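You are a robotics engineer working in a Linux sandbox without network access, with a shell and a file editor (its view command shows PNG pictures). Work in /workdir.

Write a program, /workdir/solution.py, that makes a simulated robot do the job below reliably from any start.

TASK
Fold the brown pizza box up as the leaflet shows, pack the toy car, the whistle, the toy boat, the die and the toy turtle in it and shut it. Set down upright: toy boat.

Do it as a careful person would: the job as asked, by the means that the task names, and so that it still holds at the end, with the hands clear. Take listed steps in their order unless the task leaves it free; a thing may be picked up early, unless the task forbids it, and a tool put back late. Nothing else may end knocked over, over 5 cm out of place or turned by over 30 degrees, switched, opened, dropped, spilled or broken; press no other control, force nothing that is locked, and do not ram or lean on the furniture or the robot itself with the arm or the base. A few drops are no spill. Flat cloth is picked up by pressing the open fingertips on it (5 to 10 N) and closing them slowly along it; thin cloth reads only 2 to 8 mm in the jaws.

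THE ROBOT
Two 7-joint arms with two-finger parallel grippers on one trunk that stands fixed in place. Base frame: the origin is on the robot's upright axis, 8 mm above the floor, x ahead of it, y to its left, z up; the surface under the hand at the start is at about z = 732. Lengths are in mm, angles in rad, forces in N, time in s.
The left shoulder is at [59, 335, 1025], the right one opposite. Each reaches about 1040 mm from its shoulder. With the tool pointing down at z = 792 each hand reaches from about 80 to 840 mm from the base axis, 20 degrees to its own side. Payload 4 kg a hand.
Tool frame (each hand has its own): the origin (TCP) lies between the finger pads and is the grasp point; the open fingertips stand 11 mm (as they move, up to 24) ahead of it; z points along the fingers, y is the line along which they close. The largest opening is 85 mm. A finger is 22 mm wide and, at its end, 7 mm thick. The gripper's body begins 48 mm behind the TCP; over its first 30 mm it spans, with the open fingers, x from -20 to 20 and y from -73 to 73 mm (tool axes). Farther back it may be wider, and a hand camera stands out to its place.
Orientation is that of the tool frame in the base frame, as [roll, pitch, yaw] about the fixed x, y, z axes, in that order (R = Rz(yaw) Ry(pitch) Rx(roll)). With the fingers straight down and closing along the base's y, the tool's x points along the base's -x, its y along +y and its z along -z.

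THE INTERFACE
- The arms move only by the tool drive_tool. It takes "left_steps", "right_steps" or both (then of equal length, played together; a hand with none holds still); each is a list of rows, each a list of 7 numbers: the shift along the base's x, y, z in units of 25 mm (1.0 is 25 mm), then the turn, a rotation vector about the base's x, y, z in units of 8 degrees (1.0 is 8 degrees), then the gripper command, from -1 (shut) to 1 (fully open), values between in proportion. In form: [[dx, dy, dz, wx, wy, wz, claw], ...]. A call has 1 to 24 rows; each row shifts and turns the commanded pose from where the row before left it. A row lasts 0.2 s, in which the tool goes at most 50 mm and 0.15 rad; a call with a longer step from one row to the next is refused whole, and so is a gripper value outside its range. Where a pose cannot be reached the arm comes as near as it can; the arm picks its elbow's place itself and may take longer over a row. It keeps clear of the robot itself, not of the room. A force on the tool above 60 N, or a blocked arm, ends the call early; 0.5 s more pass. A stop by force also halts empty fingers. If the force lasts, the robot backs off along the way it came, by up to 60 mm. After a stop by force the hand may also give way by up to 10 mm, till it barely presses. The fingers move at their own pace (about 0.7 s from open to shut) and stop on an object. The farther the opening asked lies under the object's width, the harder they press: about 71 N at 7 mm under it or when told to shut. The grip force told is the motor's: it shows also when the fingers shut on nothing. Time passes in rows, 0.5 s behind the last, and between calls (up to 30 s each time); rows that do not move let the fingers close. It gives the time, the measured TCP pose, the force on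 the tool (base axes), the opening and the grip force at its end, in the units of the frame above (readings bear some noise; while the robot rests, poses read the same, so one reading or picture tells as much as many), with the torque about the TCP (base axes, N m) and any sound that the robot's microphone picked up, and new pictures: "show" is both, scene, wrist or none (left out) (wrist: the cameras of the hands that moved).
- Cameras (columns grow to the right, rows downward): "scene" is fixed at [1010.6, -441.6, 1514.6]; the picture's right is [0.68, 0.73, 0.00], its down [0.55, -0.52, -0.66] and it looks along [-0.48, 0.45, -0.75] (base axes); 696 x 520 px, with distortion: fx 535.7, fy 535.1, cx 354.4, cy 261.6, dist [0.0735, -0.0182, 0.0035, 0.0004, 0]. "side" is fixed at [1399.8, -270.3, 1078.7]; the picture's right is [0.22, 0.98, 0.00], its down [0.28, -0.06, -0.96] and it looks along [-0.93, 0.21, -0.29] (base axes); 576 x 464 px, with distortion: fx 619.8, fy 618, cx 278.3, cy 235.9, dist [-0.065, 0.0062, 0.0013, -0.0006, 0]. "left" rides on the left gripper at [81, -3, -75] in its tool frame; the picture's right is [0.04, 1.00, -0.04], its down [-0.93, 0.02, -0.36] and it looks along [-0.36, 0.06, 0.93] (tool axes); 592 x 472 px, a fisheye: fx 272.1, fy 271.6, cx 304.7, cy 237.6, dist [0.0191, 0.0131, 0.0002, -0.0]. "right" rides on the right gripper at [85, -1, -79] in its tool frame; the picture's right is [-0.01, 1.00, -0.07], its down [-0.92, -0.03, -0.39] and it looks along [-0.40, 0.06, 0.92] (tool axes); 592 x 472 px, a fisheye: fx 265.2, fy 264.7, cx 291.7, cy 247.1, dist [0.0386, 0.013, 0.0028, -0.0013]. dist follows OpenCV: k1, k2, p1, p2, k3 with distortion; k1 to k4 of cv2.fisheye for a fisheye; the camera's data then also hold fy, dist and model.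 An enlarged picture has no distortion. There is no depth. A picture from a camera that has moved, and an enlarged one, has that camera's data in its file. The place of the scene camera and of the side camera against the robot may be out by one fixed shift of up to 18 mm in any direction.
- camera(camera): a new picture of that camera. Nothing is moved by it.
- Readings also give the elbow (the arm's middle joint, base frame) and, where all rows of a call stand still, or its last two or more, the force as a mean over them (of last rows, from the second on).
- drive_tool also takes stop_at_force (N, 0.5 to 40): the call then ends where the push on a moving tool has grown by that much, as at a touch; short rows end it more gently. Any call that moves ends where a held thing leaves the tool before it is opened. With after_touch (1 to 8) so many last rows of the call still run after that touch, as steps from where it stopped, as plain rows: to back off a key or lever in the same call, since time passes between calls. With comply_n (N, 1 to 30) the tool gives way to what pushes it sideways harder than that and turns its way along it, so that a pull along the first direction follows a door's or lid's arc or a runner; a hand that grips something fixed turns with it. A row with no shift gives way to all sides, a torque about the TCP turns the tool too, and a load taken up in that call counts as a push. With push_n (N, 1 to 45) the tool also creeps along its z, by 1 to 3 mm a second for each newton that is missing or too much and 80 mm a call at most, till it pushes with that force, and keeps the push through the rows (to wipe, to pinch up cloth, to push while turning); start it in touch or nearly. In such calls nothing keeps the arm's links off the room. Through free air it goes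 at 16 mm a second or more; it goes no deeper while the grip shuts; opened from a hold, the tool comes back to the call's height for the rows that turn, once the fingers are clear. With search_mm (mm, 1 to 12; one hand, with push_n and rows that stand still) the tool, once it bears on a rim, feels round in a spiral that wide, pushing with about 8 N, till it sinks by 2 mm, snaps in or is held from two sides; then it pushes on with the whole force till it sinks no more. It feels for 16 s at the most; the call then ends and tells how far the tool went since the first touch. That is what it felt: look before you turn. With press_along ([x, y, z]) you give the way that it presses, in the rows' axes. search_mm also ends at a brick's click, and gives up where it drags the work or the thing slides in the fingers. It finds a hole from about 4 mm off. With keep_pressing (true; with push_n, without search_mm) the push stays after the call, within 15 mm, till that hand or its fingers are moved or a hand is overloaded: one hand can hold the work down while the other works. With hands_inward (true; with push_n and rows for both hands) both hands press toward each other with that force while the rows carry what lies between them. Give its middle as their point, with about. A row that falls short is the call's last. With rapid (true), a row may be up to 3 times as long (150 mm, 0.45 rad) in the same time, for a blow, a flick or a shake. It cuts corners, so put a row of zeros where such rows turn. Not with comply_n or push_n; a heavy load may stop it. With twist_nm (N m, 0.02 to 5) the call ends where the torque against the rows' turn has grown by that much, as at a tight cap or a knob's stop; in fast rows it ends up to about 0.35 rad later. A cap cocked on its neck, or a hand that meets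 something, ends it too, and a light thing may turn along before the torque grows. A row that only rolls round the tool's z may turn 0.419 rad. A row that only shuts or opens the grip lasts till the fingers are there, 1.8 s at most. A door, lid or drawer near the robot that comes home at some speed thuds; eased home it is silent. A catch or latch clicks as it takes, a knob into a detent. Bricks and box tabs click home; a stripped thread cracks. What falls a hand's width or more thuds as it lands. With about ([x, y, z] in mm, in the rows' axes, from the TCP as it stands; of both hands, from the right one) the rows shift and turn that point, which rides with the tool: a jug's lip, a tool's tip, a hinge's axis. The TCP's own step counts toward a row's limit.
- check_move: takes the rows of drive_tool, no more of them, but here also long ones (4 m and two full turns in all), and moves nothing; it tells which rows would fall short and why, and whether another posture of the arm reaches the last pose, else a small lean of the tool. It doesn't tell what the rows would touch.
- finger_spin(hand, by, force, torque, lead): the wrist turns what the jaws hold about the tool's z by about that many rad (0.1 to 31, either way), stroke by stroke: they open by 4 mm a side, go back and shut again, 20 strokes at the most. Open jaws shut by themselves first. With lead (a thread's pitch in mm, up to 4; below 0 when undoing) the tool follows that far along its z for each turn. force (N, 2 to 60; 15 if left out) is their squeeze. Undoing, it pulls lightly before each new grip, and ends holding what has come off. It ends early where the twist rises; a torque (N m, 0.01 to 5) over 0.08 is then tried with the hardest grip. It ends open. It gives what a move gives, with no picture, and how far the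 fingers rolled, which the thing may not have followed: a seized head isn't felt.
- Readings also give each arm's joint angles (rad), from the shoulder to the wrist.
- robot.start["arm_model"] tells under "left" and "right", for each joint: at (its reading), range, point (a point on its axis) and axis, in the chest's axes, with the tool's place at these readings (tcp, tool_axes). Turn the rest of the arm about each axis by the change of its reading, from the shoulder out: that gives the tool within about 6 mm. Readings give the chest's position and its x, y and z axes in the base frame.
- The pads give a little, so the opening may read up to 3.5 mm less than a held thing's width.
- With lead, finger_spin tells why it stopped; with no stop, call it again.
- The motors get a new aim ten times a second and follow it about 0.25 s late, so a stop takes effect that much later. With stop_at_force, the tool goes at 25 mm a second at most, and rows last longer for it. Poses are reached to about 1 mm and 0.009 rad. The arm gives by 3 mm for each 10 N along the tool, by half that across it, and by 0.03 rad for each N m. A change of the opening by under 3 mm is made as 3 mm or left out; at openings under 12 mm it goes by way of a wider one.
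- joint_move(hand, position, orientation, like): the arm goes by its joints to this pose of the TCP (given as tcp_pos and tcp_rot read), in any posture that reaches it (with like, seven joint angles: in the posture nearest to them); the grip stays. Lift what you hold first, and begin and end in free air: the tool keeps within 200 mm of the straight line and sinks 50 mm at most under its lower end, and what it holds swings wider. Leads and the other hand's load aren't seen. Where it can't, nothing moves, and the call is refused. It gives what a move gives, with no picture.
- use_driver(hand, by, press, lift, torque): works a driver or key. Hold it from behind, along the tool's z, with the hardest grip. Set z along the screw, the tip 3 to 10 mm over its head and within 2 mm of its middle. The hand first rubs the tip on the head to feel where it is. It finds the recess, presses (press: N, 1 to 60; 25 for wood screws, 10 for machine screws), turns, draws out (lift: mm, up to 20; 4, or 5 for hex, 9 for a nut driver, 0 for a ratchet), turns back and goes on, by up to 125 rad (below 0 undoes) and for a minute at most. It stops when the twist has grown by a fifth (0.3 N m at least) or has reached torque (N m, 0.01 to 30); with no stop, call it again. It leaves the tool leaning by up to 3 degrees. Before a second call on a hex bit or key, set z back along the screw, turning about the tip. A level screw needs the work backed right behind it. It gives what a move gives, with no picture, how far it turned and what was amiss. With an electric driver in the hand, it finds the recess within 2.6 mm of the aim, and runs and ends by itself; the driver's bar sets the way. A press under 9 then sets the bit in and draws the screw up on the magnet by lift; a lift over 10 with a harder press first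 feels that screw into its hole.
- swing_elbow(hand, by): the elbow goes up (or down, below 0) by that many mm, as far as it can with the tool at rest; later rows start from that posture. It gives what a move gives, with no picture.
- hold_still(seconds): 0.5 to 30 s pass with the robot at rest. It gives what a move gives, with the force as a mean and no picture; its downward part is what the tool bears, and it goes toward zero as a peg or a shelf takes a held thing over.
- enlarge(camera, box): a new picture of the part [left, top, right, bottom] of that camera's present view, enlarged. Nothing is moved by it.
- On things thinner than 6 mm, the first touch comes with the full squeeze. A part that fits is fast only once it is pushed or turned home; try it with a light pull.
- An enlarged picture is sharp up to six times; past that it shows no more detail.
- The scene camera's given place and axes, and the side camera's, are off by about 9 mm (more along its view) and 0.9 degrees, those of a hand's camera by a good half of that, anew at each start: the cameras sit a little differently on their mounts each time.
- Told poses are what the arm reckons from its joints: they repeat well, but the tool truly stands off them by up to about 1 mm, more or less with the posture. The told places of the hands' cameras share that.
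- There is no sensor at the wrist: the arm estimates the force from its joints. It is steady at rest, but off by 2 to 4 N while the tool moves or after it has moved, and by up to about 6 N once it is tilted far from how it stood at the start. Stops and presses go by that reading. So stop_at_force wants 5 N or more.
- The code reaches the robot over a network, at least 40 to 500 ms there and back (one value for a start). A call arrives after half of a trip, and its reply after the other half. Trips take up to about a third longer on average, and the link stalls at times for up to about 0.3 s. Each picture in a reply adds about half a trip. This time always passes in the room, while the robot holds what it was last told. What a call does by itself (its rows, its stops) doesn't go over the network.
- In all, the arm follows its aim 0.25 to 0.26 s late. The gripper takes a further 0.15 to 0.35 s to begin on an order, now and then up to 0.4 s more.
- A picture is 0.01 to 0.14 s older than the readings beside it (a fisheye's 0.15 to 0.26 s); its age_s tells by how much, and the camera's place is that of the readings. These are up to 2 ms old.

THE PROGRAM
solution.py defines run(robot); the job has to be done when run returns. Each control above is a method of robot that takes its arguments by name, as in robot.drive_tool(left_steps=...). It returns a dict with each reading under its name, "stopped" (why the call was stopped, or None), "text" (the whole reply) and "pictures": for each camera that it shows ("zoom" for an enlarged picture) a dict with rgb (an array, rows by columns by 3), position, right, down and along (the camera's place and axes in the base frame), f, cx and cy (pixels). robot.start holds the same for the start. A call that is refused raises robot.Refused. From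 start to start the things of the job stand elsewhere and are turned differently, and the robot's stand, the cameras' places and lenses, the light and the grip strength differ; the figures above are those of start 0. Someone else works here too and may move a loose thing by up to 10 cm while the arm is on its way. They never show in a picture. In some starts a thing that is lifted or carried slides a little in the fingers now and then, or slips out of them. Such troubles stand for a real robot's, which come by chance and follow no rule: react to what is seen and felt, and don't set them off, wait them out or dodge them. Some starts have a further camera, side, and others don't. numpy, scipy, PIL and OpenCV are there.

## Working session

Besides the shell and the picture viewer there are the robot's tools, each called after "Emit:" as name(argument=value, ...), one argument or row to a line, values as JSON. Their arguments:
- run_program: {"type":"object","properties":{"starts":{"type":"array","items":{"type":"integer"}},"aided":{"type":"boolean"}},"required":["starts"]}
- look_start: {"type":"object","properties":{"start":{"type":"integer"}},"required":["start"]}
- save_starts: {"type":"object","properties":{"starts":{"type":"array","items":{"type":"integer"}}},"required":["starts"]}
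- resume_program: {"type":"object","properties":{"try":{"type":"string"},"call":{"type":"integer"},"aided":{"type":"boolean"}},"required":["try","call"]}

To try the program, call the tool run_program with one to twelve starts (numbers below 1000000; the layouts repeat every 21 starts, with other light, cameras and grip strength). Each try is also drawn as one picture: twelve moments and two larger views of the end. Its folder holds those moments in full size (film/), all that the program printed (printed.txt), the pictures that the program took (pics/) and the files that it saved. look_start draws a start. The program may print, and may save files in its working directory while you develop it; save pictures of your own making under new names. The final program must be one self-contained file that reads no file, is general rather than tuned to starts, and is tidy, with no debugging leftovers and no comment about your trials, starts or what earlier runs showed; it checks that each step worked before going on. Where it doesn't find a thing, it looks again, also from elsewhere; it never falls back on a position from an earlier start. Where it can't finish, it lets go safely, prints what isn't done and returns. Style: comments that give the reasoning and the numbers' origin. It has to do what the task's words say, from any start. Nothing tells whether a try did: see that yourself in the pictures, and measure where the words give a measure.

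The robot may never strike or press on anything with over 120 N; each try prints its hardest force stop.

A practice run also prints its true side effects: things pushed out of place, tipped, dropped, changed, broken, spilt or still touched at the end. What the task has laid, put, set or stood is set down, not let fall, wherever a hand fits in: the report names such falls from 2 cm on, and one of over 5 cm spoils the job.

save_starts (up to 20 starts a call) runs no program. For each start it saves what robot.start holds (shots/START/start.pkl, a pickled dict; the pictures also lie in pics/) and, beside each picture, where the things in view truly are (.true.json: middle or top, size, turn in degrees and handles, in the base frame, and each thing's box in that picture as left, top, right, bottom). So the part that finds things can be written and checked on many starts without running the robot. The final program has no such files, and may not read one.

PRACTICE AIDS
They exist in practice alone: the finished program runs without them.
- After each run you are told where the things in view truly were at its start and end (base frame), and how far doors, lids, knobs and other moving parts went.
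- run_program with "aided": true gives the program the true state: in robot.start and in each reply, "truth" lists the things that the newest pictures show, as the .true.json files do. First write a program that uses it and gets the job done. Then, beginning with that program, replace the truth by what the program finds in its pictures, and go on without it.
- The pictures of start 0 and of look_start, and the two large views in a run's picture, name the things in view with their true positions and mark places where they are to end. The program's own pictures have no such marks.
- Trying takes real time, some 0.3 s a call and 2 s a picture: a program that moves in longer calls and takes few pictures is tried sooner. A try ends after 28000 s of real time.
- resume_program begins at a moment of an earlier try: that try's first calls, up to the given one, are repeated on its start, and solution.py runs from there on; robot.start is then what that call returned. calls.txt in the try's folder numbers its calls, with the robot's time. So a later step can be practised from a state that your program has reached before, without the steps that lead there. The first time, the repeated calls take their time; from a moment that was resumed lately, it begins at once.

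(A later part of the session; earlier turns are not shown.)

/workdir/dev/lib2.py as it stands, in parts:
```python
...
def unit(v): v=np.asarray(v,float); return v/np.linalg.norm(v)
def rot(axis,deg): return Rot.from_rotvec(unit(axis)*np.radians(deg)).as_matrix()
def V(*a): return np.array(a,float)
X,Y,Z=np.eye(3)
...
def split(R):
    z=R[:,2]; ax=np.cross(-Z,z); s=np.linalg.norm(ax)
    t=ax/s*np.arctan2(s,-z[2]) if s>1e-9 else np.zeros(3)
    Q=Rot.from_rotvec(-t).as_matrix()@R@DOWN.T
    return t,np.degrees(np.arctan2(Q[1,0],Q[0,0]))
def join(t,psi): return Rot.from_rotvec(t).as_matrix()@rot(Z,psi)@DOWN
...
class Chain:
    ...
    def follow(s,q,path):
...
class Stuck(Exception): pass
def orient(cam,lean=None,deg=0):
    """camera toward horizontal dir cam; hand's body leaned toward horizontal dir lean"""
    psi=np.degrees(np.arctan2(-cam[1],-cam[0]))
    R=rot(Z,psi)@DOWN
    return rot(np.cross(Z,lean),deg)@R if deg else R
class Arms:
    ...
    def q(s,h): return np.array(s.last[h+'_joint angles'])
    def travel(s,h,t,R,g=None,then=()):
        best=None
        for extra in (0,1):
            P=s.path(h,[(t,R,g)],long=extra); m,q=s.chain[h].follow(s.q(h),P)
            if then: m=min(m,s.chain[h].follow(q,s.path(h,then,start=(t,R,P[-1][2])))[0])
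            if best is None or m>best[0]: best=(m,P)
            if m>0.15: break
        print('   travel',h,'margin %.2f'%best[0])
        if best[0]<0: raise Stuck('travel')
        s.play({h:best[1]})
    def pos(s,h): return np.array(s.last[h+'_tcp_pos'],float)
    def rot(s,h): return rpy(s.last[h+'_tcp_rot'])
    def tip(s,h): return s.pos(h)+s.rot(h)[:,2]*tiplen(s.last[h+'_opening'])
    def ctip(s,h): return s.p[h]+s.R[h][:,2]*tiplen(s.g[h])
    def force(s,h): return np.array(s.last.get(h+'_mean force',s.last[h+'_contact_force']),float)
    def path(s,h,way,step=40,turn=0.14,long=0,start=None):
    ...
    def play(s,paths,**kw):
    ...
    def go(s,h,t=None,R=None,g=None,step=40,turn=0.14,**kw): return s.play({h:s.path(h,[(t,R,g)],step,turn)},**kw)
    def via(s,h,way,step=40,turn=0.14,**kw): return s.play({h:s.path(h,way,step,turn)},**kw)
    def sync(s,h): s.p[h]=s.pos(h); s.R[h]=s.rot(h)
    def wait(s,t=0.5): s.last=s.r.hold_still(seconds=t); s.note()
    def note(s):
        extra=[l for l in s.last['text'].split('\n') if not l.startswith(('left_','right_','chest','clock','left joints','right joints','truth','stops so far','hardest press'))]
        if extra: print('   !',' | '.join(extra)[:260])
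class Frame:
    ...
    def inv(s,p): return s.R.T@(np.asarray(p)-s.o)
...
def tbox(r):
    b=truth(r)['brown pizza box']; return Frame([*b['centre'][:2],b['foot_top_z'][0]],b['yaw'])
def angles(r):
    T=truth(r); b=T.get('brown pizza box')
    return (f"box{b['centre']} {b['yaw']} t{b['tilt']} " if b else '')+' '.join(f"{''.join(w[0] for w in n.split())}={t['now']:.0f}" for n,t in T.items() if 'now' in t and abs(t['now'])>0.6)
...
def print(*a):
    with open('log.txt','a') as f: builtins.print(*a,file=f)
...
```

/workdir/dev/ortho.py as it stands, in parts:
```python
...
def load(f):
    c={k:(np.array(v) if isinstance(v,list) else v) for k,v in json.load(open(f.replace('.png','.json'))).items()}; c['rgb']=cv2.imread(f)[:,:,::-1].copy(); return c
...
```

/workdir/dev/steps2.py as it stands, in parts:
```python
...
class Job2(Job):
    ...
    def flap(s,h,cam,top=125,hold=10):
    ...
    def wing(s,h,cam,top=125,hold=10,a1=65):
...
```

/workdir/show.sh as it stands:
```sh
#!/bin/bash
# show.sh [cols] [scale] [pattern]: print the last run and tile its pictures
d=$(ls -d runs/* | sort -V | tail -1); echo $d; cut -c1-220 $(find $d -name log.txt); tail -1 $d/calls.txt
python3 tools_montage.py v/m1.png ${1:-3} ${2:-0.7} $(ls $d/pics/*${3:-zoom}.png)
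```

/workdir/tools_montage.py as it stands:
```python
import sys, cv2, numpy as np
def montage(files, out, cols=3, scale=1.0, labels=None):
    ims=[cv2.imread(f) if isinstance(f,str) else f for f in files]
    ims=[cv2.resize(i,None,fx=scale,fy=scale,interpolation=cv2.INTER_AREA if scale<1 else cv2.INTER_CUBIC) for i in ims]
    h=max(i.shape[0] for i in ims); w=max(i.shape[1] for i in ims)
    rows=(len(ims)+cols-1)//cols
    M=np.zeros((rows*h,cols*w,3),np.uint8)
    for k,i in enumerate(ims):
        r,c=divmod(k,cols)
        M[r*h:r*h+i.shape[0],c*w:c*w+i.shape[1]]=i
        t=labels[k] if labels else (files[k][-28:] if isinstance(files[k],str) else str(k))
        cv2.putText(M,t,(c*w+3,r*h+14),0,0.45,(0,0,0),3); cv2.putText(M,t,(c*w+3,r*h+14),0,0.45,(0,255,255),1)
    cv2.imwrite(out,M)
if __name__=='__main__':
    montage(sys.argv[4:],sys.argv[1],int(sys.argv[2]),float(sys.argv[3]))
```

View /workdir/v/m1.png

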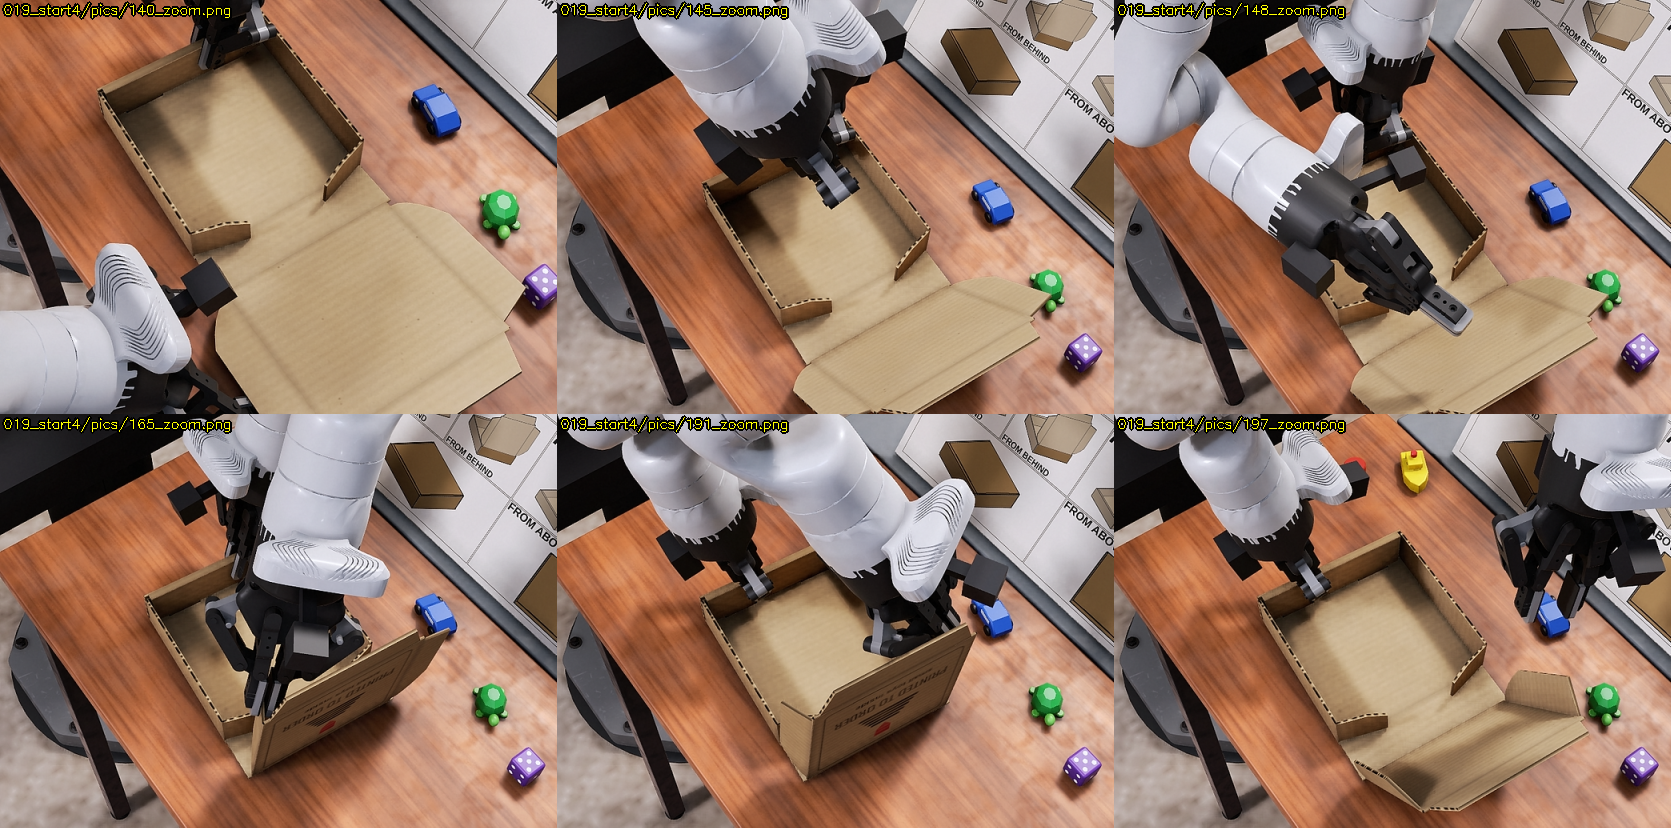

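```bash
cd /workdir
cat > dev/layouts.py <<'E'
import json,glob,numpy as np
def things(i):
    T={}
    for f in sorted(glob.glob(f'/workdir/shots/{i}/pics/*.true.json')):
        d=json.load(open(f)); d=d if isinstance(d,list) else d['things']
        for x in d: T.setdefault(x['name'],x)
    return T
TOYS=['toy car','whistle','toy boat','die','toy turtle']
if __name__=='__main__':
  for i in range(21):
    T=things(i); b=T['brown pizza box']; c=np.array(b['centre']); a=np.radians(b['yaw']); R=np.array([[np.cos(a),-np.sin(a)],[np.sin(a),np.cos(a)]])
    L=T.get('box leaflet')
    print(i,'A' if b['yaw']<0 else 'B',c[:2].astype(int),int(b['yaw']),'dL %d dR %d'%(np.hypot(c[0]-59,c[1]-335),np.hypot(c[0]-59,c[1]+335)),'leaf',(np.array(L['centre'][:2])-c[:2]).astype(int),int(L['yaw']),' '.join('%s(%d,%d)'%(n.split()[-1][0],*(R.T@(np.array(T[n]['centre'][:2])-c[:2]))) for n in TOYS if n in T))
  for i in (21,25,28):
    T=things(i); print(i,T['brown pizza box']['centre'],T['brown pizza box']['yaw'],[(T[n]['centre'],T[n]['yaw']) for n in TOYS]); T=things(i-21); print(i-21,T['brown pizza box']['centre'],T['brown pizza box']['yaw'],[(T[n]['centre'],T[n]['yaw']) for n in TOYS])
E
python3 dev/layouts.py
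```

```text
0 A [ 591 -122] -78 dL 701 dR 573 leaf [ 78 345] -2 c(-179,-148) w(-202,-30) b(-90,302) d(-151,305) t(-176,110)
1 A [538 -72] -111 dL 628 dR 546 leaf [ 83 324] -6 c(-152,76) w(-57,-205) b(-106,-236) d(-162,11) t(-189,258)
2 B [552 -69] 99 dL 637 dR 560 leaf [ -1 382] 7 c(219,79) w(204,238) b(194,-97) d(173,180) t(203,-171)
3 A [528 -80] -105 dL 626 dR 533 leaf [163 307] -6 c(-159,-81) w(-187,71) b(-160,353) d(-191,21) t(-176,170)
4 A [497 -71] -97 dL 597 dR 511 leaf [ 68 324] -1 c(-171,71) w(-86,-196) b(-156,-164) d(-140,250) t(-155,183)
5 A [ 468 -203] -84 dL 675 dR 429 leaf [160 337] -1 c(-194,6) w(-206,-105) b(-173,147) d(-26,376) t(-153,289)
6 A [553 -32] -96 dL 615 dR 579 leaf [107 355] 5 c(-209,168) w(-240,347) b(-127,-177) d(-164,-63) t(-224,263)
7 B [ 536 -118] 89 dL 657 dR 524 leaf [ 81 310] -3 c(146,0) w(132,214) b(164,128) d(139,-79) t(116,-303)
8 B [544 -66] 106 dL 629 dR 554 leaf [102 324] 5 c(196,154) w(-30,-292) b(107,-232) d(-55,-214) t(145,-1)
9 A [ 548 -139] -84 dL 681 dR 526 leaf [ 55 324] 3 c(-179,-79) w(-138,-157) b(-165,162) d(-154,332) t(27,339)
10 B [ 637 -212] 103 dL 795 dR 590 leaf [ 23 318] -4 c(243,173) w(216,58) b(182,-35) d(145,-157) t(62,-289)
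11 B [ 601 -168] 94 dL 739 dR 567 leaf [ 21 293] -7 c(173,275) w(174,74) b(86,-197) d(26,-228) t(192,221)
12 B [ 614 -146] 131 dL 734 dR 586 leaf [ 54 354] 2 c(217,65) w(-72,-275) b(149,-122) d(-66,-360) t(225,-9)
13 A [ 568 -135] -62 dL 692 dR 546 leaf [ 24 364] 7 c(-173,-30) w(-198,-156) b(-51,351) d(-169,203) t(2,358)
14 A [ 635 -112] -135 dL 729 dR 617 leaf [ 50 344] -6 c(2,-279) w(73,-210) b(-154,-144) d(-182,-73) t(-77,-202)
15 A [ 493 -131] -94 dL 636 dR 479 leaf [185 345] -4 c(-218,318) w(-219,156) b(-186,-179) d(-143,246) t(-93,370)
16 A [579  30] -82 dL 602 dR 635 leaf [-34 347] 3 c(-201,-155) w(-97,-261) b(-199,260) d(-165,182) t(-186,-18)Traceback (most recent call last):
  File "/workdir/dev/layouts.py", line 13, in <module>
    print(i,'A' if b['yaw']<0 else 'B',c[:2].astype(int),int(b['yaw']),'dL %d dR %d'%(np.hypot(c[0]-59,c[1]-335),np.hypot(c[0]-59,c[1]+335)),'leaf',(np.array(L['centre'][:2])-c[:2]).astype(int),int(L['yaw']),' '.join('%s(%d,%d)'%(n.split()[-1][0],*(R.T@(np.array(T[n]['centre'][:2])-c[:2]))) for n in TOYS if n in T))
                                                                                                                                                              ~^^^^^^^^^^
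TypeError: 'NoneType' object is not subscriptable
```

```bash
cd /workdir && sed -i "s/L=T.get('box leaflet')/L=T.get('box leaflet') or things(i+21).get('box leaflet',dict(centre=[0,0],yaw=0))/" dev/layouts.py; python3 dev/layouts.py | tail -10
```

```text
17 A [ 543 -174] -97 dL 702 dR 510 leaf [-543  174] 0 c(-225,314) w(-194,-122) b(-223,232) d(-173,362) t(-182,-237)
18 A [523   6] -93 dL 568 dR 575 leaf [  9 309] 5 c(-173,289) w(-119,-181) b(65,-217) d(-181,68) t(-147,-71)
19 A [ 574 -157] -107 dL 712 dR 544 leaf [  5 338] -4 c(45,-255) w(-165,-128) b(-226,187) d(-226,80) t(-170,1)
20 B [644 -97] 112 dL 727 dR 631 leaf [-56 318] 4 c(189,144) w(186,256) b(172,13) d(151,-133) t(80,-280)
21 [591.0, -122.0, 734.0] -78.0 [([408.0, 23.0, 744.0], -171.0), ([519.0, 70.0, 741.0], 77.0), ([868.0, 29.0, 747.0], -173.0), ([858.0, 90.0, 744.0], -82.0), ([662.0, 74.0, 742.0], 25.0)]
0 [591.0, -122.0, 734.0] -78.0 [([408.0, 23.0, 744.0], -171.0), ([519.0, 70.0, 741.0], 77.0), ([868.0, 29.0, 747.0], -173.0), ([858.0, 90.0, 744.0], -82.0), ([662.0, 74.0, 742.0], 25.0)]
25 [497.0, -71.0, 739.0] -97.0 [([589.0, 90.0, 748.0], 165.0), ([313.0, 39.0, 746.0], -73.0), ([353.0, 104.0, 752.0], -30.0), ([763.0, 38.0, 749.0], 178.0), ([698.0, 61.0, 747.0], -39.0)]
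4 [497.0, -71.0, 739.0] -97.0 [([589.0, 90.0, 748.0], 165.0), ([313.0, 39.0, 746.0], -73.0), ([353.0, 104.0, 752.0], -30.0), ([763.0, 38.0, 749.0], 178.0), ([698.0, 61.0, 747.0], -39.0)]
28 [536.0, -118.0, 735.0] 89.0 [([539.0, 28.0, 744.0], -7.0), ([324.0, 18.0, 742.0], -63.0), ([410.0, 49.0, 746.0], 158.0), ([618.0, 20.0, 745.0], -96.0), ([841.0, -7.0, 742.0], -39.0)]
7 [536.0, -118.0, 735.0] 89.0 [([539.0, 28.0, 744.0], -7.0), ([324.0, 18.0, 742.0], -63.0), ([410.0, 49.0, 746.0], 158.0), ([618.0, 20.0, 745.0], -96.0), ([841.0, -7.0, 742.0], -39.0)]
```

```bash
cd /workdir && python3 - <<'E'
s=open('dev/lib2.py').read()
a=s.index("    def travel("); b=s.index("    def pos(s,h):")
s=s[:a]+'''    def plan(s,h,make,options=((),),enough=0.25):
        """try each option's waypoints on the arm model; go to the first waypoint of the best"""
        best=None
        for o in options:
            way=make(*o); rest=s.path(h,way[1:],step=60,turn=0.25,start=way[0])
            for long in (0,1):
                P=s.path(h,way[:1],long=long); m,q=s.chain[h].follow(s.q(h),P+rest)
                if best is None or m>best[0]: best=(m,P,o,way)
                if m>enough: break
            if m>enough: break
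        print('   plan',h,best[2],'margin %.2f'%best[0])
        if best[0]<0.02: raise Stuck('reach')
        s.play({h:best[1]}); return best[2]
    def travel(s,h,t,R=None,g=None): s.plan(h,lambda:[(t,s.R[h] if R is None else R,s.g[h] if g is None else g)])
    def elbow_up(s,h):
        C=s.chain[h]; q=s.q(h)
        for _ in range(25):
            q[2]*=0.7; q=C.follow(q,[(s.p[h],s.R[h],0)])[1]
        s.last=s.r.joint_move(hand=h,position=s.p[h].tolist(),orientation=Rot.from_matrix(s.R[h]).as_euler('xyz').tolist(),like=q.tolist()); s.note(); s.sync(h)
        print('elbow',q,s.q(h))
'''+s[b:]
open('dev/lib2.py','w').write(s)
E
cat > dev/steps3.py <<'E'
def cs(d): return np.cos(np.radians(d)),np.sin(np.radians(d))
class Job:
    def __init__(s,robot):
        s.r=robot; s.A=Arms(robot); s.B=None; s.relook()
    def relook(s):
        b=tbox(s.A.last); b.o[2]=s.B.o[2] if s.B else b.o[2]; s.B=b
    def rep(s,t,h='right'):
        A,B=s.A,s.B
        print(t,h[0],B.inv(A.tip(h)),'err',B.R.T@(A.tip(h)-A.ctip(h)),'F',B.R.T@A.force(h),'g',A.last[h+'_opening'],angles(A.last))
    def snap(s,p=(0,0,20),size=170,cam='scene'): snap(s.r,s.B(*p),size,cam)
    def out(s,h): return 1 if (s.B.X[1]<0)==(h=='right') else -1
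    def along(s,a): c,n=cs(a); return s.B.Y*c+Z*n
    def near(s): return -s.B.Y*np.sign(s.B.Y[0])
    def let_go(s,h,g=40): s.A.go(h,g=g); s.A.go(h,g=g)
    def rise(s,h,z=70):
        A,B=s.A,s.B; t=A.ctip(h)
        if t[2]<B.o[2]+z-1: t[2]=B.o[2]+z; A.go(h,t)
    def back_off(s,h,d=45): s.A.go(h,s.A.ctip(h)-s.A.R[h][:,2]*d,step=15)
    def begin(s):
        A,B=s.A,s.B
        s.rise('left',320)
        for h in ('right','left'):
            sg=s.out(h); A.travel(h,V(450,B.o[1]+(130 if h=='left' else -200),B.o[2]+(310 if h=='left' else 250)),orient(X),0); A.elbow_up(h)
    def aside(s,h,y=0,z=80):
        sg=s.out(h); s.rise(h,z); s.A.travel(h,s.B(sg*135,y,z))
    def hold(s,h,x=15,y=0,depth=16):
        A,B=s.A,s.B; sg=s.out(h); s.rise(h,65)
        A.travel(h,B(sg*x,y,65),orient(sg*B.X,sg*B.X,25),0); A.go(h,B(sg*x,y,12))
        A.go(h,B(sg*x,y,6-depth)-X*depth*0.25,step=6)
    def side(s,h,y=0,hold=15):
        A,B=s.A,s.B; sg=s.out(h); w=40; o=sg*B.X
        def two(xa,za,xb,zb):
            R0=orient(o); L=w+4
            d=(xa-xb)*o+(za-zb)*Z; ty=(d+np.sqrt(L*L-d@d)*R0[:,1])/L
            tx=unit(np.cross(ty,-Z)); R=np.stack([tx,ty,np.cross(tx,ty)],1)
            return (B(sg*(xa+xb)/2,y,(za+zb)/2)+11*tx,R,w)
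        def P(th,r=28):
            c,n=cs(th); R=orient(o,o,np.clip((th-60)/3,0,20)); return (B(sg*(81.5+r*c+1.5*n),y,1.5+r*n-1.5*c)+11*R[:,0],R,w)
        e=122.7; ov=13; arc=[P(t) for t in (75,90,105,120,135,146)]
        A.plan(h,lambda:[two(e+5,45,e+11,45),two(e,0,e,0)]+arc)
        A.via(h,[two(e+5,8,e+11,8)]); A.via(h,[two(e+5,-2,e+11,-2),two(e-ov,-2,e-ov+6,-2)],step=4); s.rep('edge',h)
        A.via(h,[two(e-ov,7,e-ov+6,0),two(e-ov,7,e-ov,0),two(e-ov+6,7,e-ov,0)],step=2)
        A.via(h,[two(e-ov+4,13,e-ov-2,13),two(e-ov-6,18,e-ov-6,18)],step=3); s.rep('liftB2',h)
        A.via(h,arc,step=6); s.rep('over',h)
        A.wait(hold); A.via(h,[P(120),P(90),(B(sg*125,y,35),None,None)],step=15); s.rep('back',h)
    def ear(s,h,e,top,hold):
        A,B=s.A,s.B; sg=s.out(h); o=sg*B.X; up=o*cs(80)[0]+Z*cs(80)[1]; inward=Z*cs(80)[0]-o*cs(80)[1]
        def P(th,R,r=36):
            c,n=cs(th); d=e*B.Y*c+inward*n; face=e*B.Y*n-inward*c
            reach=11*abs(face@R[:,0])+7.5*abs(face@R[:,1])+max(0,25*(face@R[:,2]))
            return (B(sg*81.5,e*78,1.5)+up*14+r*d+face*(1.5+reach),R,0)
        def make(lean):
            R=rot(np.cross(Z,unit(s.near()+o)),lean)@orient(o,o,10); first=P(-15,R); last=P(55,R)
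            return [(first[0]+up*55,R,0),first]+[P(t,R) for t in np.linspace(0,top,12)]+[P(t,R) for t in (130,105,80)]+[last,(last[0]+up*55,R,0)]
        s.rise(h,65); way=make(*A.plan(h,make,[(0,),(8,),(16,),(24,)]))
        A.via(h,way[1:14],step=20); s.rep('eartop',h)
        if hold: A.wait(hold)
        A.via(h,way[14:],step=30); s.rep('earback',h)
    def grip_wall(s,y):
        A,B=s.A,s.B; h='left'; sg=s.out(h); s.rise(h,70)
        def make(lean):
            R=orient(-s.near(),s.near(),lean); return [(B(sg*84,y,70),R,36),(B(sg*82,y,14),R,36)]
        way=make(*A.plan(h,make,[(0,),(12,),(24,)])); A.via(h,way[1:],step=15)
        A.go(h,B(sg*81.5,y,14),g=0); s.rep('grip',h)
    def pitched(s,pose,y,deg):
        B=s.B; Q=rot(B.X,deg); c=B(0,y,0); return (c+Q@(pose[0]-c),Q@pose[1],pose[2])
    def front(s):
        A,B=s.A,s.B; h='right'; sg=s.out(h); o=sg*B.X; level=(A.ctip('left'),A.R['left'],0)
        def C(T,r=26):
            w=cs(min(90,0.75*T)); c,n=cs(T)
            return V(-81.5+6.8*w[1]+r*n-1.5*c,42.6+6.8*w[0]+r*c+1.5*n)
        def I(y,z,g=0,a=0):
            c,n=cs(a); return (B(sg*35,y-c*g/2,z+n*g/2),orient(o,B.Y,a),g)
        def ramp(x,y,z,skew):
            d=o*cs(skew)[0]+s.near()*cs(skew)[1]; return (B(sg*x,y,z)-s.near()*20*cs(skew)[1],orient(d,d,45),0)
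        def make(skew,a):
            return [ramp(115,-155,70,skew),ramp(105,-155,12,skew),ramp(66,-155,12,skew),ramp(66,-92,45,skew),I(*(C(0)-V(7.5,2)),0,a),I(-50,40,44,-6),I(-73,8,10)]
        skew,a=A.plan(h,make,[(0,0),(15,0),(30,6),(45,6)])
        A.via(h,[ramp(105,-155,12,skew)])
        A.via('left',[s.pitched(level,308,-d) for d in (2,4,6,7.5)]); s.rep('pitched','left')
        A.via(h,[ramp(66,-155,12,skew)],step=10); s.rep('under')
        A.via('left',[s.pitched(level,308,-d) for d in (6,4.5,3,1.5,0)]); s.rep('down')
        A.via(h,[ramp(66,-81.5-75*cs(t)[0]-9,max(12,1.5+72*cs(t)[1]-27),skew) for t in range(38,87,8)],step=10); s.rep('up')
        A.via(h,[I(*(C(0)-V(9.5,2)),0,a)],step=10); s.rep('upright')
        A.via(h,[I(*(C(T)-V(7.5,2)),0,a) for T in (20,40,60)]+[I(*C(80),0,6),I(*C(100),0,12)],step=5); s.rep(100)
        A.via(h,[I(*C(100),g,12) for g in range(4,45,4)]); s.rep('opened')
        A.via(h,[I(*C(100),44,a) for a in (6,0,-6)]); s.rep('straddle')
        way=[]
        for T in range(105,151,5):
            c=C(T,np.interp(T,(105,150),(26,31))); way.append(I(*c,c[0]+83.5,-6 if T<115 else 0))
        A.via(h,way,step=4); s.rep(150)
        A.via(h,[I(-55.5,8,28)],step=4); s.rep('low')
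        A.via(h,[I(g-82.5,8,g) for g in (24,20,16,12)]); s.rep('pinch')
        A.go(h,B(sg*35,-78,8),g=0); A.wait(1); s.rep('pinch')
        s.let_go(h,30); A.go(h,B(sg*35,-78,58),step=20); A.go(h,g=0)
        A.go(h,B(sg*35,-78,36),step=4); s.rep('seat'); A.go(h,B(sg*35,-78,70)); s.rep('seated')
    def hold_front(s,h,x=20,leans=(15,25,35),cam=-1):
        A,B=s.A,s.B; sg=s.out(h); s.rise(h,80)
        def make(lean):
            R=orient(cam*sg*B.X,sg*B.X,lean); return [(B(sg*x,-78,80),R,40),(B(sg*x,-78,14+lean/4),R,40)]
        way=make(*A.plan(h,make,[(l,) for l in leans])); A.via(h,way[1:],step=20); A.go(h,g=0); s.rep('holdfront',h)
    def carry(s,sg,a,cam,lean=40,g=85,r=130,x=100):
        B=s.B; c,n=cs(a); lc,ln=cs(lean); drop=(110-x)*lc/ln+11/ln
        return (B(sg*x,81.5+r*c+1.5*n-g/2,max(10,1.5+r*n-drop)),orient(cam*sg*B.X,sg*B.X,lean),g)
    def lift(s,h,cam,flat):
        A,B=s.A,s.B; sg=s.out(h); a0=16 if flat else 33; lean=40 if flat else 35; level=(A.ctip('left'),A.R['left'],0)
        t,R,g=s.carry(sg,a0,cam,lean); way=[s.carry(sg,a,cam,lean) for a in np.linspace(a0,92,10)]
        t0=A.ctip(h); A.go(h,B(sg*150,min(60,B.inv(t0)[1]),max(110,B.inv(t0)[2])))
        A.plan(h,lambda:[(t+sg*B.X*40+Z*80,R,g)]+way); A.go(h,t+sg*B.X*35)
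        if flat: A.via('left',[s.pitched(level,-83,d) for d in (3,6,9,12)]); s.rep('pitched','left')
        A.go(h,t,step=10); s.rep('under',h)
        if flat: A.via('left',[s.pitched(level,-83,d) for d in (9,6,3,0)]); s.rep('down',h)
        A.via(h,way,step=15); s.rep('up',h)
E
sed -n '/    def flap_pose/,$p' dev/steps2.py | grep -v "def back_off" >> dev/steps3.py
cat dev/lib2.py dev/steps3.py - > solution.py <<'E'
def run(robot):
    J=Job(robot); A=J.A; J.begin()
    J.aside('right'); J.hold('left'); J.side('right'); J.relook()
    J.aside('left'); J.hold('right'); J.side('left'); J.relook()
    J.hold('right',45,depth=8); J.ear('left',1,165,8); J.ear('left',-1,158,3); J.aside('right')
    J.hold('left',45,depth=8); J.relook(); J.ear('right',1,170,4); J.ear('right',-1,165,0)
    J.grip_wall(20); J.relook(); J.front(); J.aside('right',-40,110)
    J.let_go('left'); J.rise('left',80); J.relook(); J.hold_front('left'); J.relook()
    J.lift('right',-1,True); J.flap('right',-1)
    J.lift('right',-1,False); J.wing('right',-1)
    A.go('right',J.B(170,-40,170))
    J.let_go('left'); J.rise('left',90); A.go('left',J.B(-150,-20,150)); J.relook()
    J.hold_front('right'); J.relook()
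    J.lift('left',-1,False); J.wing('left',-1); J.snap((0,60,120),240)
E
```

```text
(no output)
```

Emit:
run_program(
  starts=[4],
  aided=true,
)

```text
start 4: the program ran to its end; ended at 334 s after 147 calls; force stops 0; side effects: toy box right front ear is still touched; picture: runs/020_start4/film.png
truly, at the start (base frame, mm): brown pizza box middle [497.0, -71.0, 739.0], turned -97.0 degrees; toy car middle [589.0, 90.0, 748.0], turned 165.0 degrees; brown pizza box inside top [499.0, -72.0, 740.0], turned -97.0 degrees; whistle middle [313.0, 39.0, 746.0], turned -73.0 degrees; toy boat middle [353.0, 104.0, 752.0], turned -30.0 degrees; die middle [763.0, 38.0, 749.0], turned 178.0 degrees; toy turtle middle [698.0, 61.0, 747.0], turned -39.0 degrees; box leaflet middle [565.0, 253.0, 870.0], turned -1.0 degrees; folded orange t-shirt middle [442.0, 486.0, 768.0], turned 90.0 degrees; brown pizza box right front ear middle [382.0, -160.0, 739.0], turned to -0.0 degrees (shut 90.0, open 0.0); brown pizza box right side middle [485.0, -173.0, 739.0], turned to 0.0 degrees (shut 90.0, open 0.0); folded orange t-shirt middle [432.0, 482.0, 747.0], turned 88.0 degrees; brown pizza box front wall middle [396.0, -59.0, 739.0], turned to -0.0 degrees (shut 90.0, open 0.0); orange t-shirt middle [699.0, 497.0, 759.0], its own corners (two of the hem, then the upper outer ends) [[749.0, 520.0, 740.0], [695.0, 491.0, 739.0], [667.0, 560.0, 738.0], [741.0, 382.0, 739.0]], the middle of its top edge [653.0, 463.0, 739.0], 22% lying open; brown pizza box wall top middle [372.0, -57.0, 739.0], turned to 0.0 degrees (shut 90.0, open 0.0); brown pizza box inner wall middle [349.0, -54.0, 739.0], turned to 0.0 degrees (shut 90.0, open 0.0)
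truly, at the end (base frame, mm): brown pizza box middle [512.0, -39.0, 739.0], turned -92.0 degrees; toy car middle [589.0, 90.0, 748.0], turned 165.0 degrees; brown pizza box inside top [514.0, -39.0, 741.0], turned -92.0 degrees; whistle middle [313.0, 39.0, 746.0], turned -73.0 degrees; toy boat middle [353.0, 104.0, 752.0], turned -30.0 degrees; die middle [766.0, 80.0, 749.0], turned -180.0 degrees; toy turtle middle [698.0, 80.0, 747.0], turned -31.0 degrees; brown pizza box right front ear middle [433.0, -96.0, 764.0], turned to 90.1 degrees (shut 90.0, open 0.0); brown pizza box front wall middle [415.0, -36.0, 753.0], turned to 39.3 degrees (shut 90.0, open 0.0); brown pizza box wall top middle [398.0, -36.0, 769.0], turned to 27.4 degrees (shut 90.0, open 0.0); brown pizza box inner wall middle [389.0, -35.0, 791.0], turned to -0.3 degrees (shut 90.0, open 0.0); brown pizza box left front ear middle [434.0, 23.0, 764.0], turned to 86.2 degrees (shut 90.0, open 0.0); brown pizza box right side middle [510.0, -123.0, 760.0], turned to 81.4 degrees (shut 90.0, open 0.0); brown pizza box left side middle [515.0, 46.0, 760.0], turned to 81.0 degrees (shut 90.0, open 0.0); brown pizza box right back ear middle [586.0, -103.0, 762.0], turned to 98.2 degrees (shut 90.0, open 0.0); brown pizza box left back ear middle [590.0, 21.0, 762.0], turned to 96.1 degrees (shut 90.0, open 0.0)
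truly, parts that move: brown pizza box right front ear turns from 90 (shut) to 0 (open) degrees: -0 at the start, -7 to 162.4 on the way, 90.1 at the end; brown pizza box right side turns from 90 (shut) to 0 (open) degrees: 0 at the start, 0 to 137.7 on the way, 81.4 at the end; brown pizza box front wall turns from 90 (shut) to 0 (open) degrees: -0 at the start, -0 to 91 on the way, 39.3 at the end; brown pizza box wall top turns from 90 (shut) to 0 (open) degrees: 0 at the start, 0 to 57.6 on the way, 27.4 at the end; brown pizza box inner wall turns from 90 (shut) to 0 (open) degrees: 0 at the start, -14.6 to 21 on the way, -0.3 at the end; brown pizza box right back ear turns from 90 (shut) to 0 (open) degrees: 0 at the start, -7 to 169.3 on the way, 98.2 at the end; brown pizza box back wall turns from 90 (shut) to 0 (open) degrees: -0 at the start, -1.9 to 3.3 on the way, 0.4 at the end; brown pizza box left front ear turns from 90 (shut) to 0 (open) degrees: -0 at the start, -5.6 to 157.8 on the way, 86.2 at the end
```

```bash
cd /workdir; ./show.sh 3 0.8
```

```text
runs/020_start4
   plan right () margin 0.64
elbow [ 0.1  0.2 -0.   1.7  0.   1.2 -0.1] [ 0.1  0.2 -0.   1.7 -0.   1.2 -0.1]
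   plan left () margin 0.25
elbow [ 0.6  0.4  0.   1.3 -0.   1.5 -0.6] [ 0.6  0.4  0.   1.3 -0.   1.5 -0.6]
   plan right () margin 0.70
   plan left () margin 0.65
   plan right () margin 0.58
edge r [136.4  -1.8   0.2] err [12.8 -0.3  2.2] F [22.2  0.4  8.9] g 40.8 box[497.0, -71.0, 739.0] -97.0 t0 
liftB2 r [124.1   0.6  18.9] err [9.4 0.6 0.9] F [16.9  0.8  4.4] g 40.4 box[498.0, -71.0, 739.0] -97.0 t0 rs=40
over r [72.4 -0.  17.9] err [ 2.9 -0.   3.3] F [ 7.8 -1.   8. ] g 40.8 box[498.0, -71.0, 739.0] -97.0 t0 rs=136 rbe=-2 rfe=-2
back r [125.1  -1.7  35.3] err [ 0.1 -1.7  0.3] F [0.8 1.8 1.3] g 40.4 box[498.0, -71.0, 739.0] -97.0 t0 rs=82
   plan left () margin 0.85
   plan right () margin 0.62
   plan left () margin 0.87
edge l [-135.9    2.8    0.2] err [-12.3   1.3   2.2] F [-15.7  -3.4   5. ] g 40.0 box[498.0, -71.0, 739.0] -97.0 t0 rs=82
liftB2 l [-125.1    0.4   18.2] err [-10.4   0.4   0.2] F [-12.2  -3.2  -1.3] g 40.0 box[498.0, -71.0, 739.0] -97.0 t0 ls=38 rs=82
over l [-72.    1.5  18.3] err [-2.6  1.5  3.7] F [-5.  -3.7  6.5] g 40.0 box[498.0, -71.0, 739.0] -97.0 t0 ls=136 rs=82 lbe=-2 lfe=-2
back l [-125.6    0.3   34.7] err [-0.6  0.3 -0.3] F [-1.  -1.2 -1.2] g 39.6 box[498.0, -71.0, 739.0] -97.0 t0 ls=82 rs=82 lbe=-1 lfe=-1
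   plan right () margin 0.60
   plan left (0,) margin 0.90
eartop l [-60.8  47.7  18. ] err [ 0.5  0.8 -1.3] F [ 1.6 -2.3 -2. ] g 0.0 box[498.0, -71.0, 739.0] -97.0 t0 lbe=163 rs=82 ls=77 lfe=-1
earback l [-73.  111.   72.6] err [-0.7  0.9 -0.5] F [-0.2 -1.9 -2. ] g 0.0 box[498.0, -71.0, 739.0] -97.0 t0 rs=82 lbe=96 ls=76
   plan left (0,) margin 0.56
eartop l [-57.5 -48.6  18.9] err [-0.1  1.4 -1. ] F [ 1.  -2.6 -1. ] g 0.0 box[498.0, -71.0, 739.0] -97.0 t0 lfe=158 rs=82 ls=78
earback l [ -72.3 -108.9   73. ] err [ 0.   1.2 -0.1] F [-1.3 -1.  -1.1] g 0.0 box[499.0, -71.0, 739.0] -97.0 t0 rs=82 lfe=90 ls=77
   plan right () margin 0.55
   plan left () margin 0.73
   plan right (0,) margin 0.70
eartop r [64.5 44.3 17.9] err [-0.1 -0.6 -0.9] F [-0.4 -0.7 -0.1] g 0.0 box[499.0, -71.0, 739.0] -97.0 t0 rbe=169 ls=77 rs=77 lbe=96 lfe=90
earback r [ 73.4 109.3  72.7] err [ 1.1 -0.8 -0.5] F [0.4 1.1 0. ] g 0.0 box[499.0, -71.0, 739.0] -97.0 t0 ls=77 lbe=96 lfe=90 rbe=99 rs=76
   plan right (0,) margin 0.28
eartop r [ 61.2 -48.4  18.8] err [-0.2 -1.6 -0.5] F [0.8 0.2 0.9] g 0.0 box[499.0, -71.0, 739.0] -97.0 t0 rfe=162 ls=77 rs=77 lbe=96 lfe=90 rbe=99
earback r [  72.1 -111.6   72.4] err [-0.2 -1.5 -0.8] F [-0.4  1.5  0.1] g 0.0 box[499.0, -71.0, 739.0] -97.0 t0 ls=77 lbe=96 rfe=86 lfe=90 rs=77
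   plan left (0,) margin 0.93
grip l [-81.   20.   13.5] err [ 0.5  0.  -0.5] F [ 1.  -2.9 -1.1] g 2.8 box[498.0, -71.0, 739.0] -97.0 t0 ls=90 lbe=96 rfe=86 lfe=90 rs=77
   plan right (0, 0) margin 0.03
pitched l [-81.2  25.1  51.5] err [ 0.4 -0.2  0.1] F [-0.5 -3.2 -3.5] g 2.8 box[500.0, -71.0, 772.0] -98.0 t9 ls=85 lbe=96 lfe=90 rfe=86 bw=2 rbe=98
under r [  65.5 -156.2   11.3] err [-0.5 -1.2 -0.7] F [-1.1 -0.   1.6] g 0.0 box[500.0, -71.0, 772.0] -98.0 t9 ls=85 lbe=96 rfe=86 lfe=90 bw=2 rbe=98
down r [  66.  -156.4   10.8] err [ 0.  -1.4 -1.2] F [-0.4 -0.  -0.4] g 0.0 box[496.0, -72.0, 746.0] -97.0 t4 ls=92 lbe=96 rfe=86 iw=3 wt=5 fw=14 lfe=90 bw=1 rbe=98
up r [ 66.1 -98.4  45.5] err [ 0.1 -2.6 -0.8] F [ 0.6 -2.6  0. ] g 0.0 box[500.0, -71.0, 741.0] -96.0 t1 ls=91 rfe=88 lbe=96 iw=3 wt=4 fw=83 lfe=90 rs=77
upright r [ 44.5 -99.8  72.9] err [ 9.5 -7.3 -0.5] F [ 21.9 -10.6   7.1] g 0.0 box[500.0, -57.0, 755.0] -102.0 t12 ls=92 rfe=91 lbe=96 iw=-1 wt=3 fw=91 lfe=90 rs=77 bw=3
100 r [ 58.  -58.8  45.5] err [23.  -9.7  4.2] F [ 41.8 -17.3  21.7] g 0.0 box[527.0, -42.0, 739.0] -90.0 t0 ls=92 rfe=94 lbe=96 iw=-5 wt=21 fw=91 rs=77 lfe=90
opened r [ 52.  -76.9  43.6] err [17.  -6.3 -2.3] F [31.2 -9.   5.4] g 42.8 box[514.0, -46.0, 743.0] -96.0 t3 ls=92 rfe=100 lbe=96 wt=48 iw=13 fw=91 rs=78 lfe=91
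straddle r [ 51.2 -78.4  37.8] err [16.2 -7.5 -1.2] F [28.4 -8.3  4.1] g 55.6 box[510.0, -49.0, 746.0] -98.0 t5 ls=92 rfe=99 lbe=96 wt=49 fw=91 iw=8 rs=78 lfe=91 bw=1
150 r [ 52.8 -72.1  19.5] err [17.8 -1.4  3. ] F [34.7 -4.6 13.2] g 35.2 box[507.0, -45.0, 739.0] -99.0 t0 ls=92 rfe=99 lbe=96 rs=80 wt=53 iw=21 fw=91 lfe=91
low r [ 52.9 -71.3  16.5] err [17.9 -1.8  8.5] F [37.4 -8.7 26.8] g 34.8 box[507.0, -45.0, 739.0] -99.0 t0 ls=92 rfe=100 lbe=96 rs=81 wt=57 fw=91 iw=20 lfe=91
pinch r [ 51.9 -72.9  16.4] err [16.9  3.6  8.4] F [35.4  0.9 22.3] g 34.8 box[506.0, -45.0, 739.0] -100.0 t0 ls=92 rfe=100 lbe=96 rs=81 wt=57 fw=91 iw=20 lfe=91
pinch r [ 51.6 -74.   16.5] err [16.6  4.   8.5] F [34.5  1.8 21.8] g 34.8 box[505.0, -45.0, 739.0] -100.0 t0 ls=92 rfe=100 lbe=96 rs=81 wt=58 fw=90 iw=19 lfe=91
   ! stopped in row 1 (right hand): the held thing left the tool; the commanded pose is now the measured one
seat r [ 43.1 -81.   41. ] err [ 8.1 -3.   5. ] F [22.7 -9.3 21.5] g 0.0 box[515.0, -35.0, 739.0] -98.0 t0 ls=92 rfe=92 lbe=96 iw=-15 wt=17 fw=91 lfe=91 rs=81
seated r [ 34.9 -78.   65.6] err [-0.1  0.  -4.4] F [ 0.6  0.1 -0.1] g 0.0 box[510.0, -47.0, 739.0] -97.0 t0 ls=92 lbe=96 rfe=87 iw=2 wt=35 fw=79 lfe=90 rs=81
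   plan right () margin 0.60
   plan left (15,) margin 0.76
holdfront l [-44.3 -68.5  16.8] err [-24.3   9.5  -0.9] F [ 2.2 -1.3 -1.7] g 3.2 box[517.0, -48.0, 742.0] -98.0 t2 lfe=92 fw=41 wt=28 ls=81 rfe=86 rs=81 lbe=96 rbe=98
   plan right () margin 0.63
pitched l [-42.7 -81.2  17.2] err [-24.2   8.8   0.5] F [ 1.1 -3.  -0.2] g 3.2 box[517.0, -46.0, 758.0] -97.0 t14 lfe=90 fw=41 wt=28 ls=81 rfe=86 rbe=98 lbe=96
under r [100.8 164.6   7.4] err [ 0.8  0.2 -2.6] F [2.6 1.2 5.8] g 86.0 box[517.0, -46.0, 758.0] -97.0 t14 lfe=90 fw=41 wt=28 ls=81 rfe=86 rbe=98 l=-1
down r [ 99.9 164.3   7.5] err [-0.1 -0.  -2.5] F [2.1 0.8 5.5] g 86.0 box[522.0, -44.0, 741.0] -95.0 t2 lfe=88 fw=41 wt=28 ls=81 rbe=98 rfe=86 l=-1
up r [99.8 34.8 98. ] err [-0.2 -1.1 -4.3] F [-0.1  1.6  0.6] g 85.2 box[522.0, -44.0, 741.0] -95.0 t2 lfe=88 fw=41 wt=28 ls=81 rs=81 rbe=98 rfe=86 lbe=96
flapgrip r [ 24.3  79.8 206.7] err [-0.7 -1.7 -4.4] F [0.8 0.2 0.7] g 0.0 box[523.0, -44.0, 741.0] -94.0 t2 lfe=88 fw=41 wt=28 ls=81 rfe=86 lbe=96 rs=81 rbe=98
0.0 25.7
flaptop r [ 24.  190.4 147.6] err [-1.  -1.2 -4.3] F [ 0.6 -0.9 -0.3] g 0.0 box[523.0, -44.0, 741.0] -94.0 t2 lfe=88 fw=41 wt=28 ls=81 rfe=86 rbe=98 lbe=96
flapback r [ 24.8 197.4 159.3] err [-0.2 -1.7 -4.2] F [-0.6 -2.4  0.4] g 0.0 box[523.0, -44.0, 741.0] -94.0 t2 lfe=88 fw=41 wt=28 ls=81 rfe=86 lbe=96 rs=81
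flapfree r [ 39.8 177.1 196. ] err [-0.6 -0.9 -4.2] F [0.1 0.1 0.4] g 50.4 box[523.0, -44.0, 741.0] -94.0 t2 lfe=87 fw=41 wt=28 ls=81 rfe=86 lbe=96 rs=81 rbe=98
   plan right () margin 0.56
under r [ 98.9 148.5  35. ] err [-1.1 -0.4 -3.8] F [0.8 0.9 1.3] g 84.8 box[524.0, -43.0, 741.0] -94.0 t2 lfe=87 fw=41 wt=28 rbe=98 ls=81 rfe=86 bw=-2
up r [99.3 34.5 94.3] err [-0.7 -1.5 -3.6] F [1.3 1.2 0.5] g 84.8 box[524.0, -43.0, 741.0] -94.0 t2 lfe=87 fw=41 wt=28 rs=81 ls=81 rbe=98 rfe=86 lbe=96
winggrip r [ 95.3  79.8 118.9] err [-0.7 -1.7 -4.6] F [-0.6 -0.2  1. ] g 0.0 box[524.0, -43.0, 741.0] -93.0 t2 lfe=87 fw=41 wt=28 ls=81 rfe=86 rbe=98 rs=81 lbe=96
0.0 25.4
wingtop r [ 65.1 118.6 114.1] err [-1.  -0.3 -4.5] F [1.1 1.4 0.6] g 0.0 box[525.0, -42.0, 741.0] -93.0 t2 lfe=86 fw=42 wt=28 ls=81 rfe=86 rbe=98 bw=-2 rs=81
wingback r [ 81.9 135.5 107.8] err [-1.5 -1.3 -3.9] F [ 0.4 -0.8  1.7] g 0.0 box[525.0, -42.0, 741.0] -93.0 t2 lfe=86 fw=42 wt=28 ls=81 rfe=86 rbe=98 rs=81
wingfree r [ 93.8 129.6 150.3] err [-0.6 -1.  -4.6] F [ 1.2  0.4 -0.2] g 30.0 box[525.0, -42.0, 741.0] -93.0 t2 lfe=86 fw=42 wt=28 ls=81 rfe=86 rs=81 lbe=96 rbe=98
   plan right (15,) margin 0.48
holdfront r [ 18.8 -79.2  12.9] err [-1.2 -1.2 -4.9] F [ 0.  -0.2  1.8] g 3.2 box[514.0, -39.0, 739.0] -92.0 t0 rfe=88 fw=39 wt=27 lfe=86 rs=81 ls=81 rbe=98
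   plan left () margin 0.93
   ! the left forearm leant on something, up to 29 N | stopped in row 4 (left hand): the arm was blocked; the commanded pose is now the measured one
under l [-140.2  166.8   47.6] err [-0.1  0.6  0.1] F [ 0.3 -2.5 -1. ] g 85.2 box[514.0, -39.0, 739.0] -92.0 t0 rfe=88 fw=39 wt=27 llw=1 lfe=86 rs=81 lbe=96 ls=81
   ! the left forearm leant on something, up to 12 N
up l [-100.6   37.    97.8] err [-0.6  1.1 -0.2] F [ 0.3 -2.5  0.1] g 85.2 box[513.0, -39.0, 739.0] -92.0 t0 rfe=89 fw=39 wt=27 lfe=86 ls=81 rs=81 lbe=96 rbe=98
winggrip l [-96.6  83.6 123. ] err [-0.6  2.1 -0.5] F [ 2.1 -3.3 -2.3] g 0.0 box[513.0, -39.0, 739.0] -92.0 t0 rfe=89 fw=39 wt=27 lfe=86 rs=81 lbe=96 ls=81 rbe=98
0.0 25.8
wingtop l [-68.3 119.  118.7] err [-2.2  0.1  0.1] F [-2.4 -0.7 -3.5] g 0.0 box[513.0, -39.0, 739.0] -92.0 t0 rfe=90 fw=39 wt=27 lfe=86 rs=81 lbe=96 ls=81
wingback l [-83.9 137.9 111. ] err [-0.4  1.1 -0.7] F [-1.3 -1.3 -1.5] g 0.0 box[512.0, -39.0, 739.0] -92.0 t0 rfe=90 fw=39 wt=27 lfe=86 rs=81 lbe=96 ls=81 llw=1
wingfree l [-96.3 132.  154. ] err [-1.9  1.4 -0.9] F [ 0.4 -1.5 -1.1] g 30.0 box[512.0, -39.0, 739.0] -92.0 t0 rfe=90 fw=39 wt=27 lfe=86 rs=81 ls=81 rbe=98 lbe=96
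147 333.6 s enlarge
```

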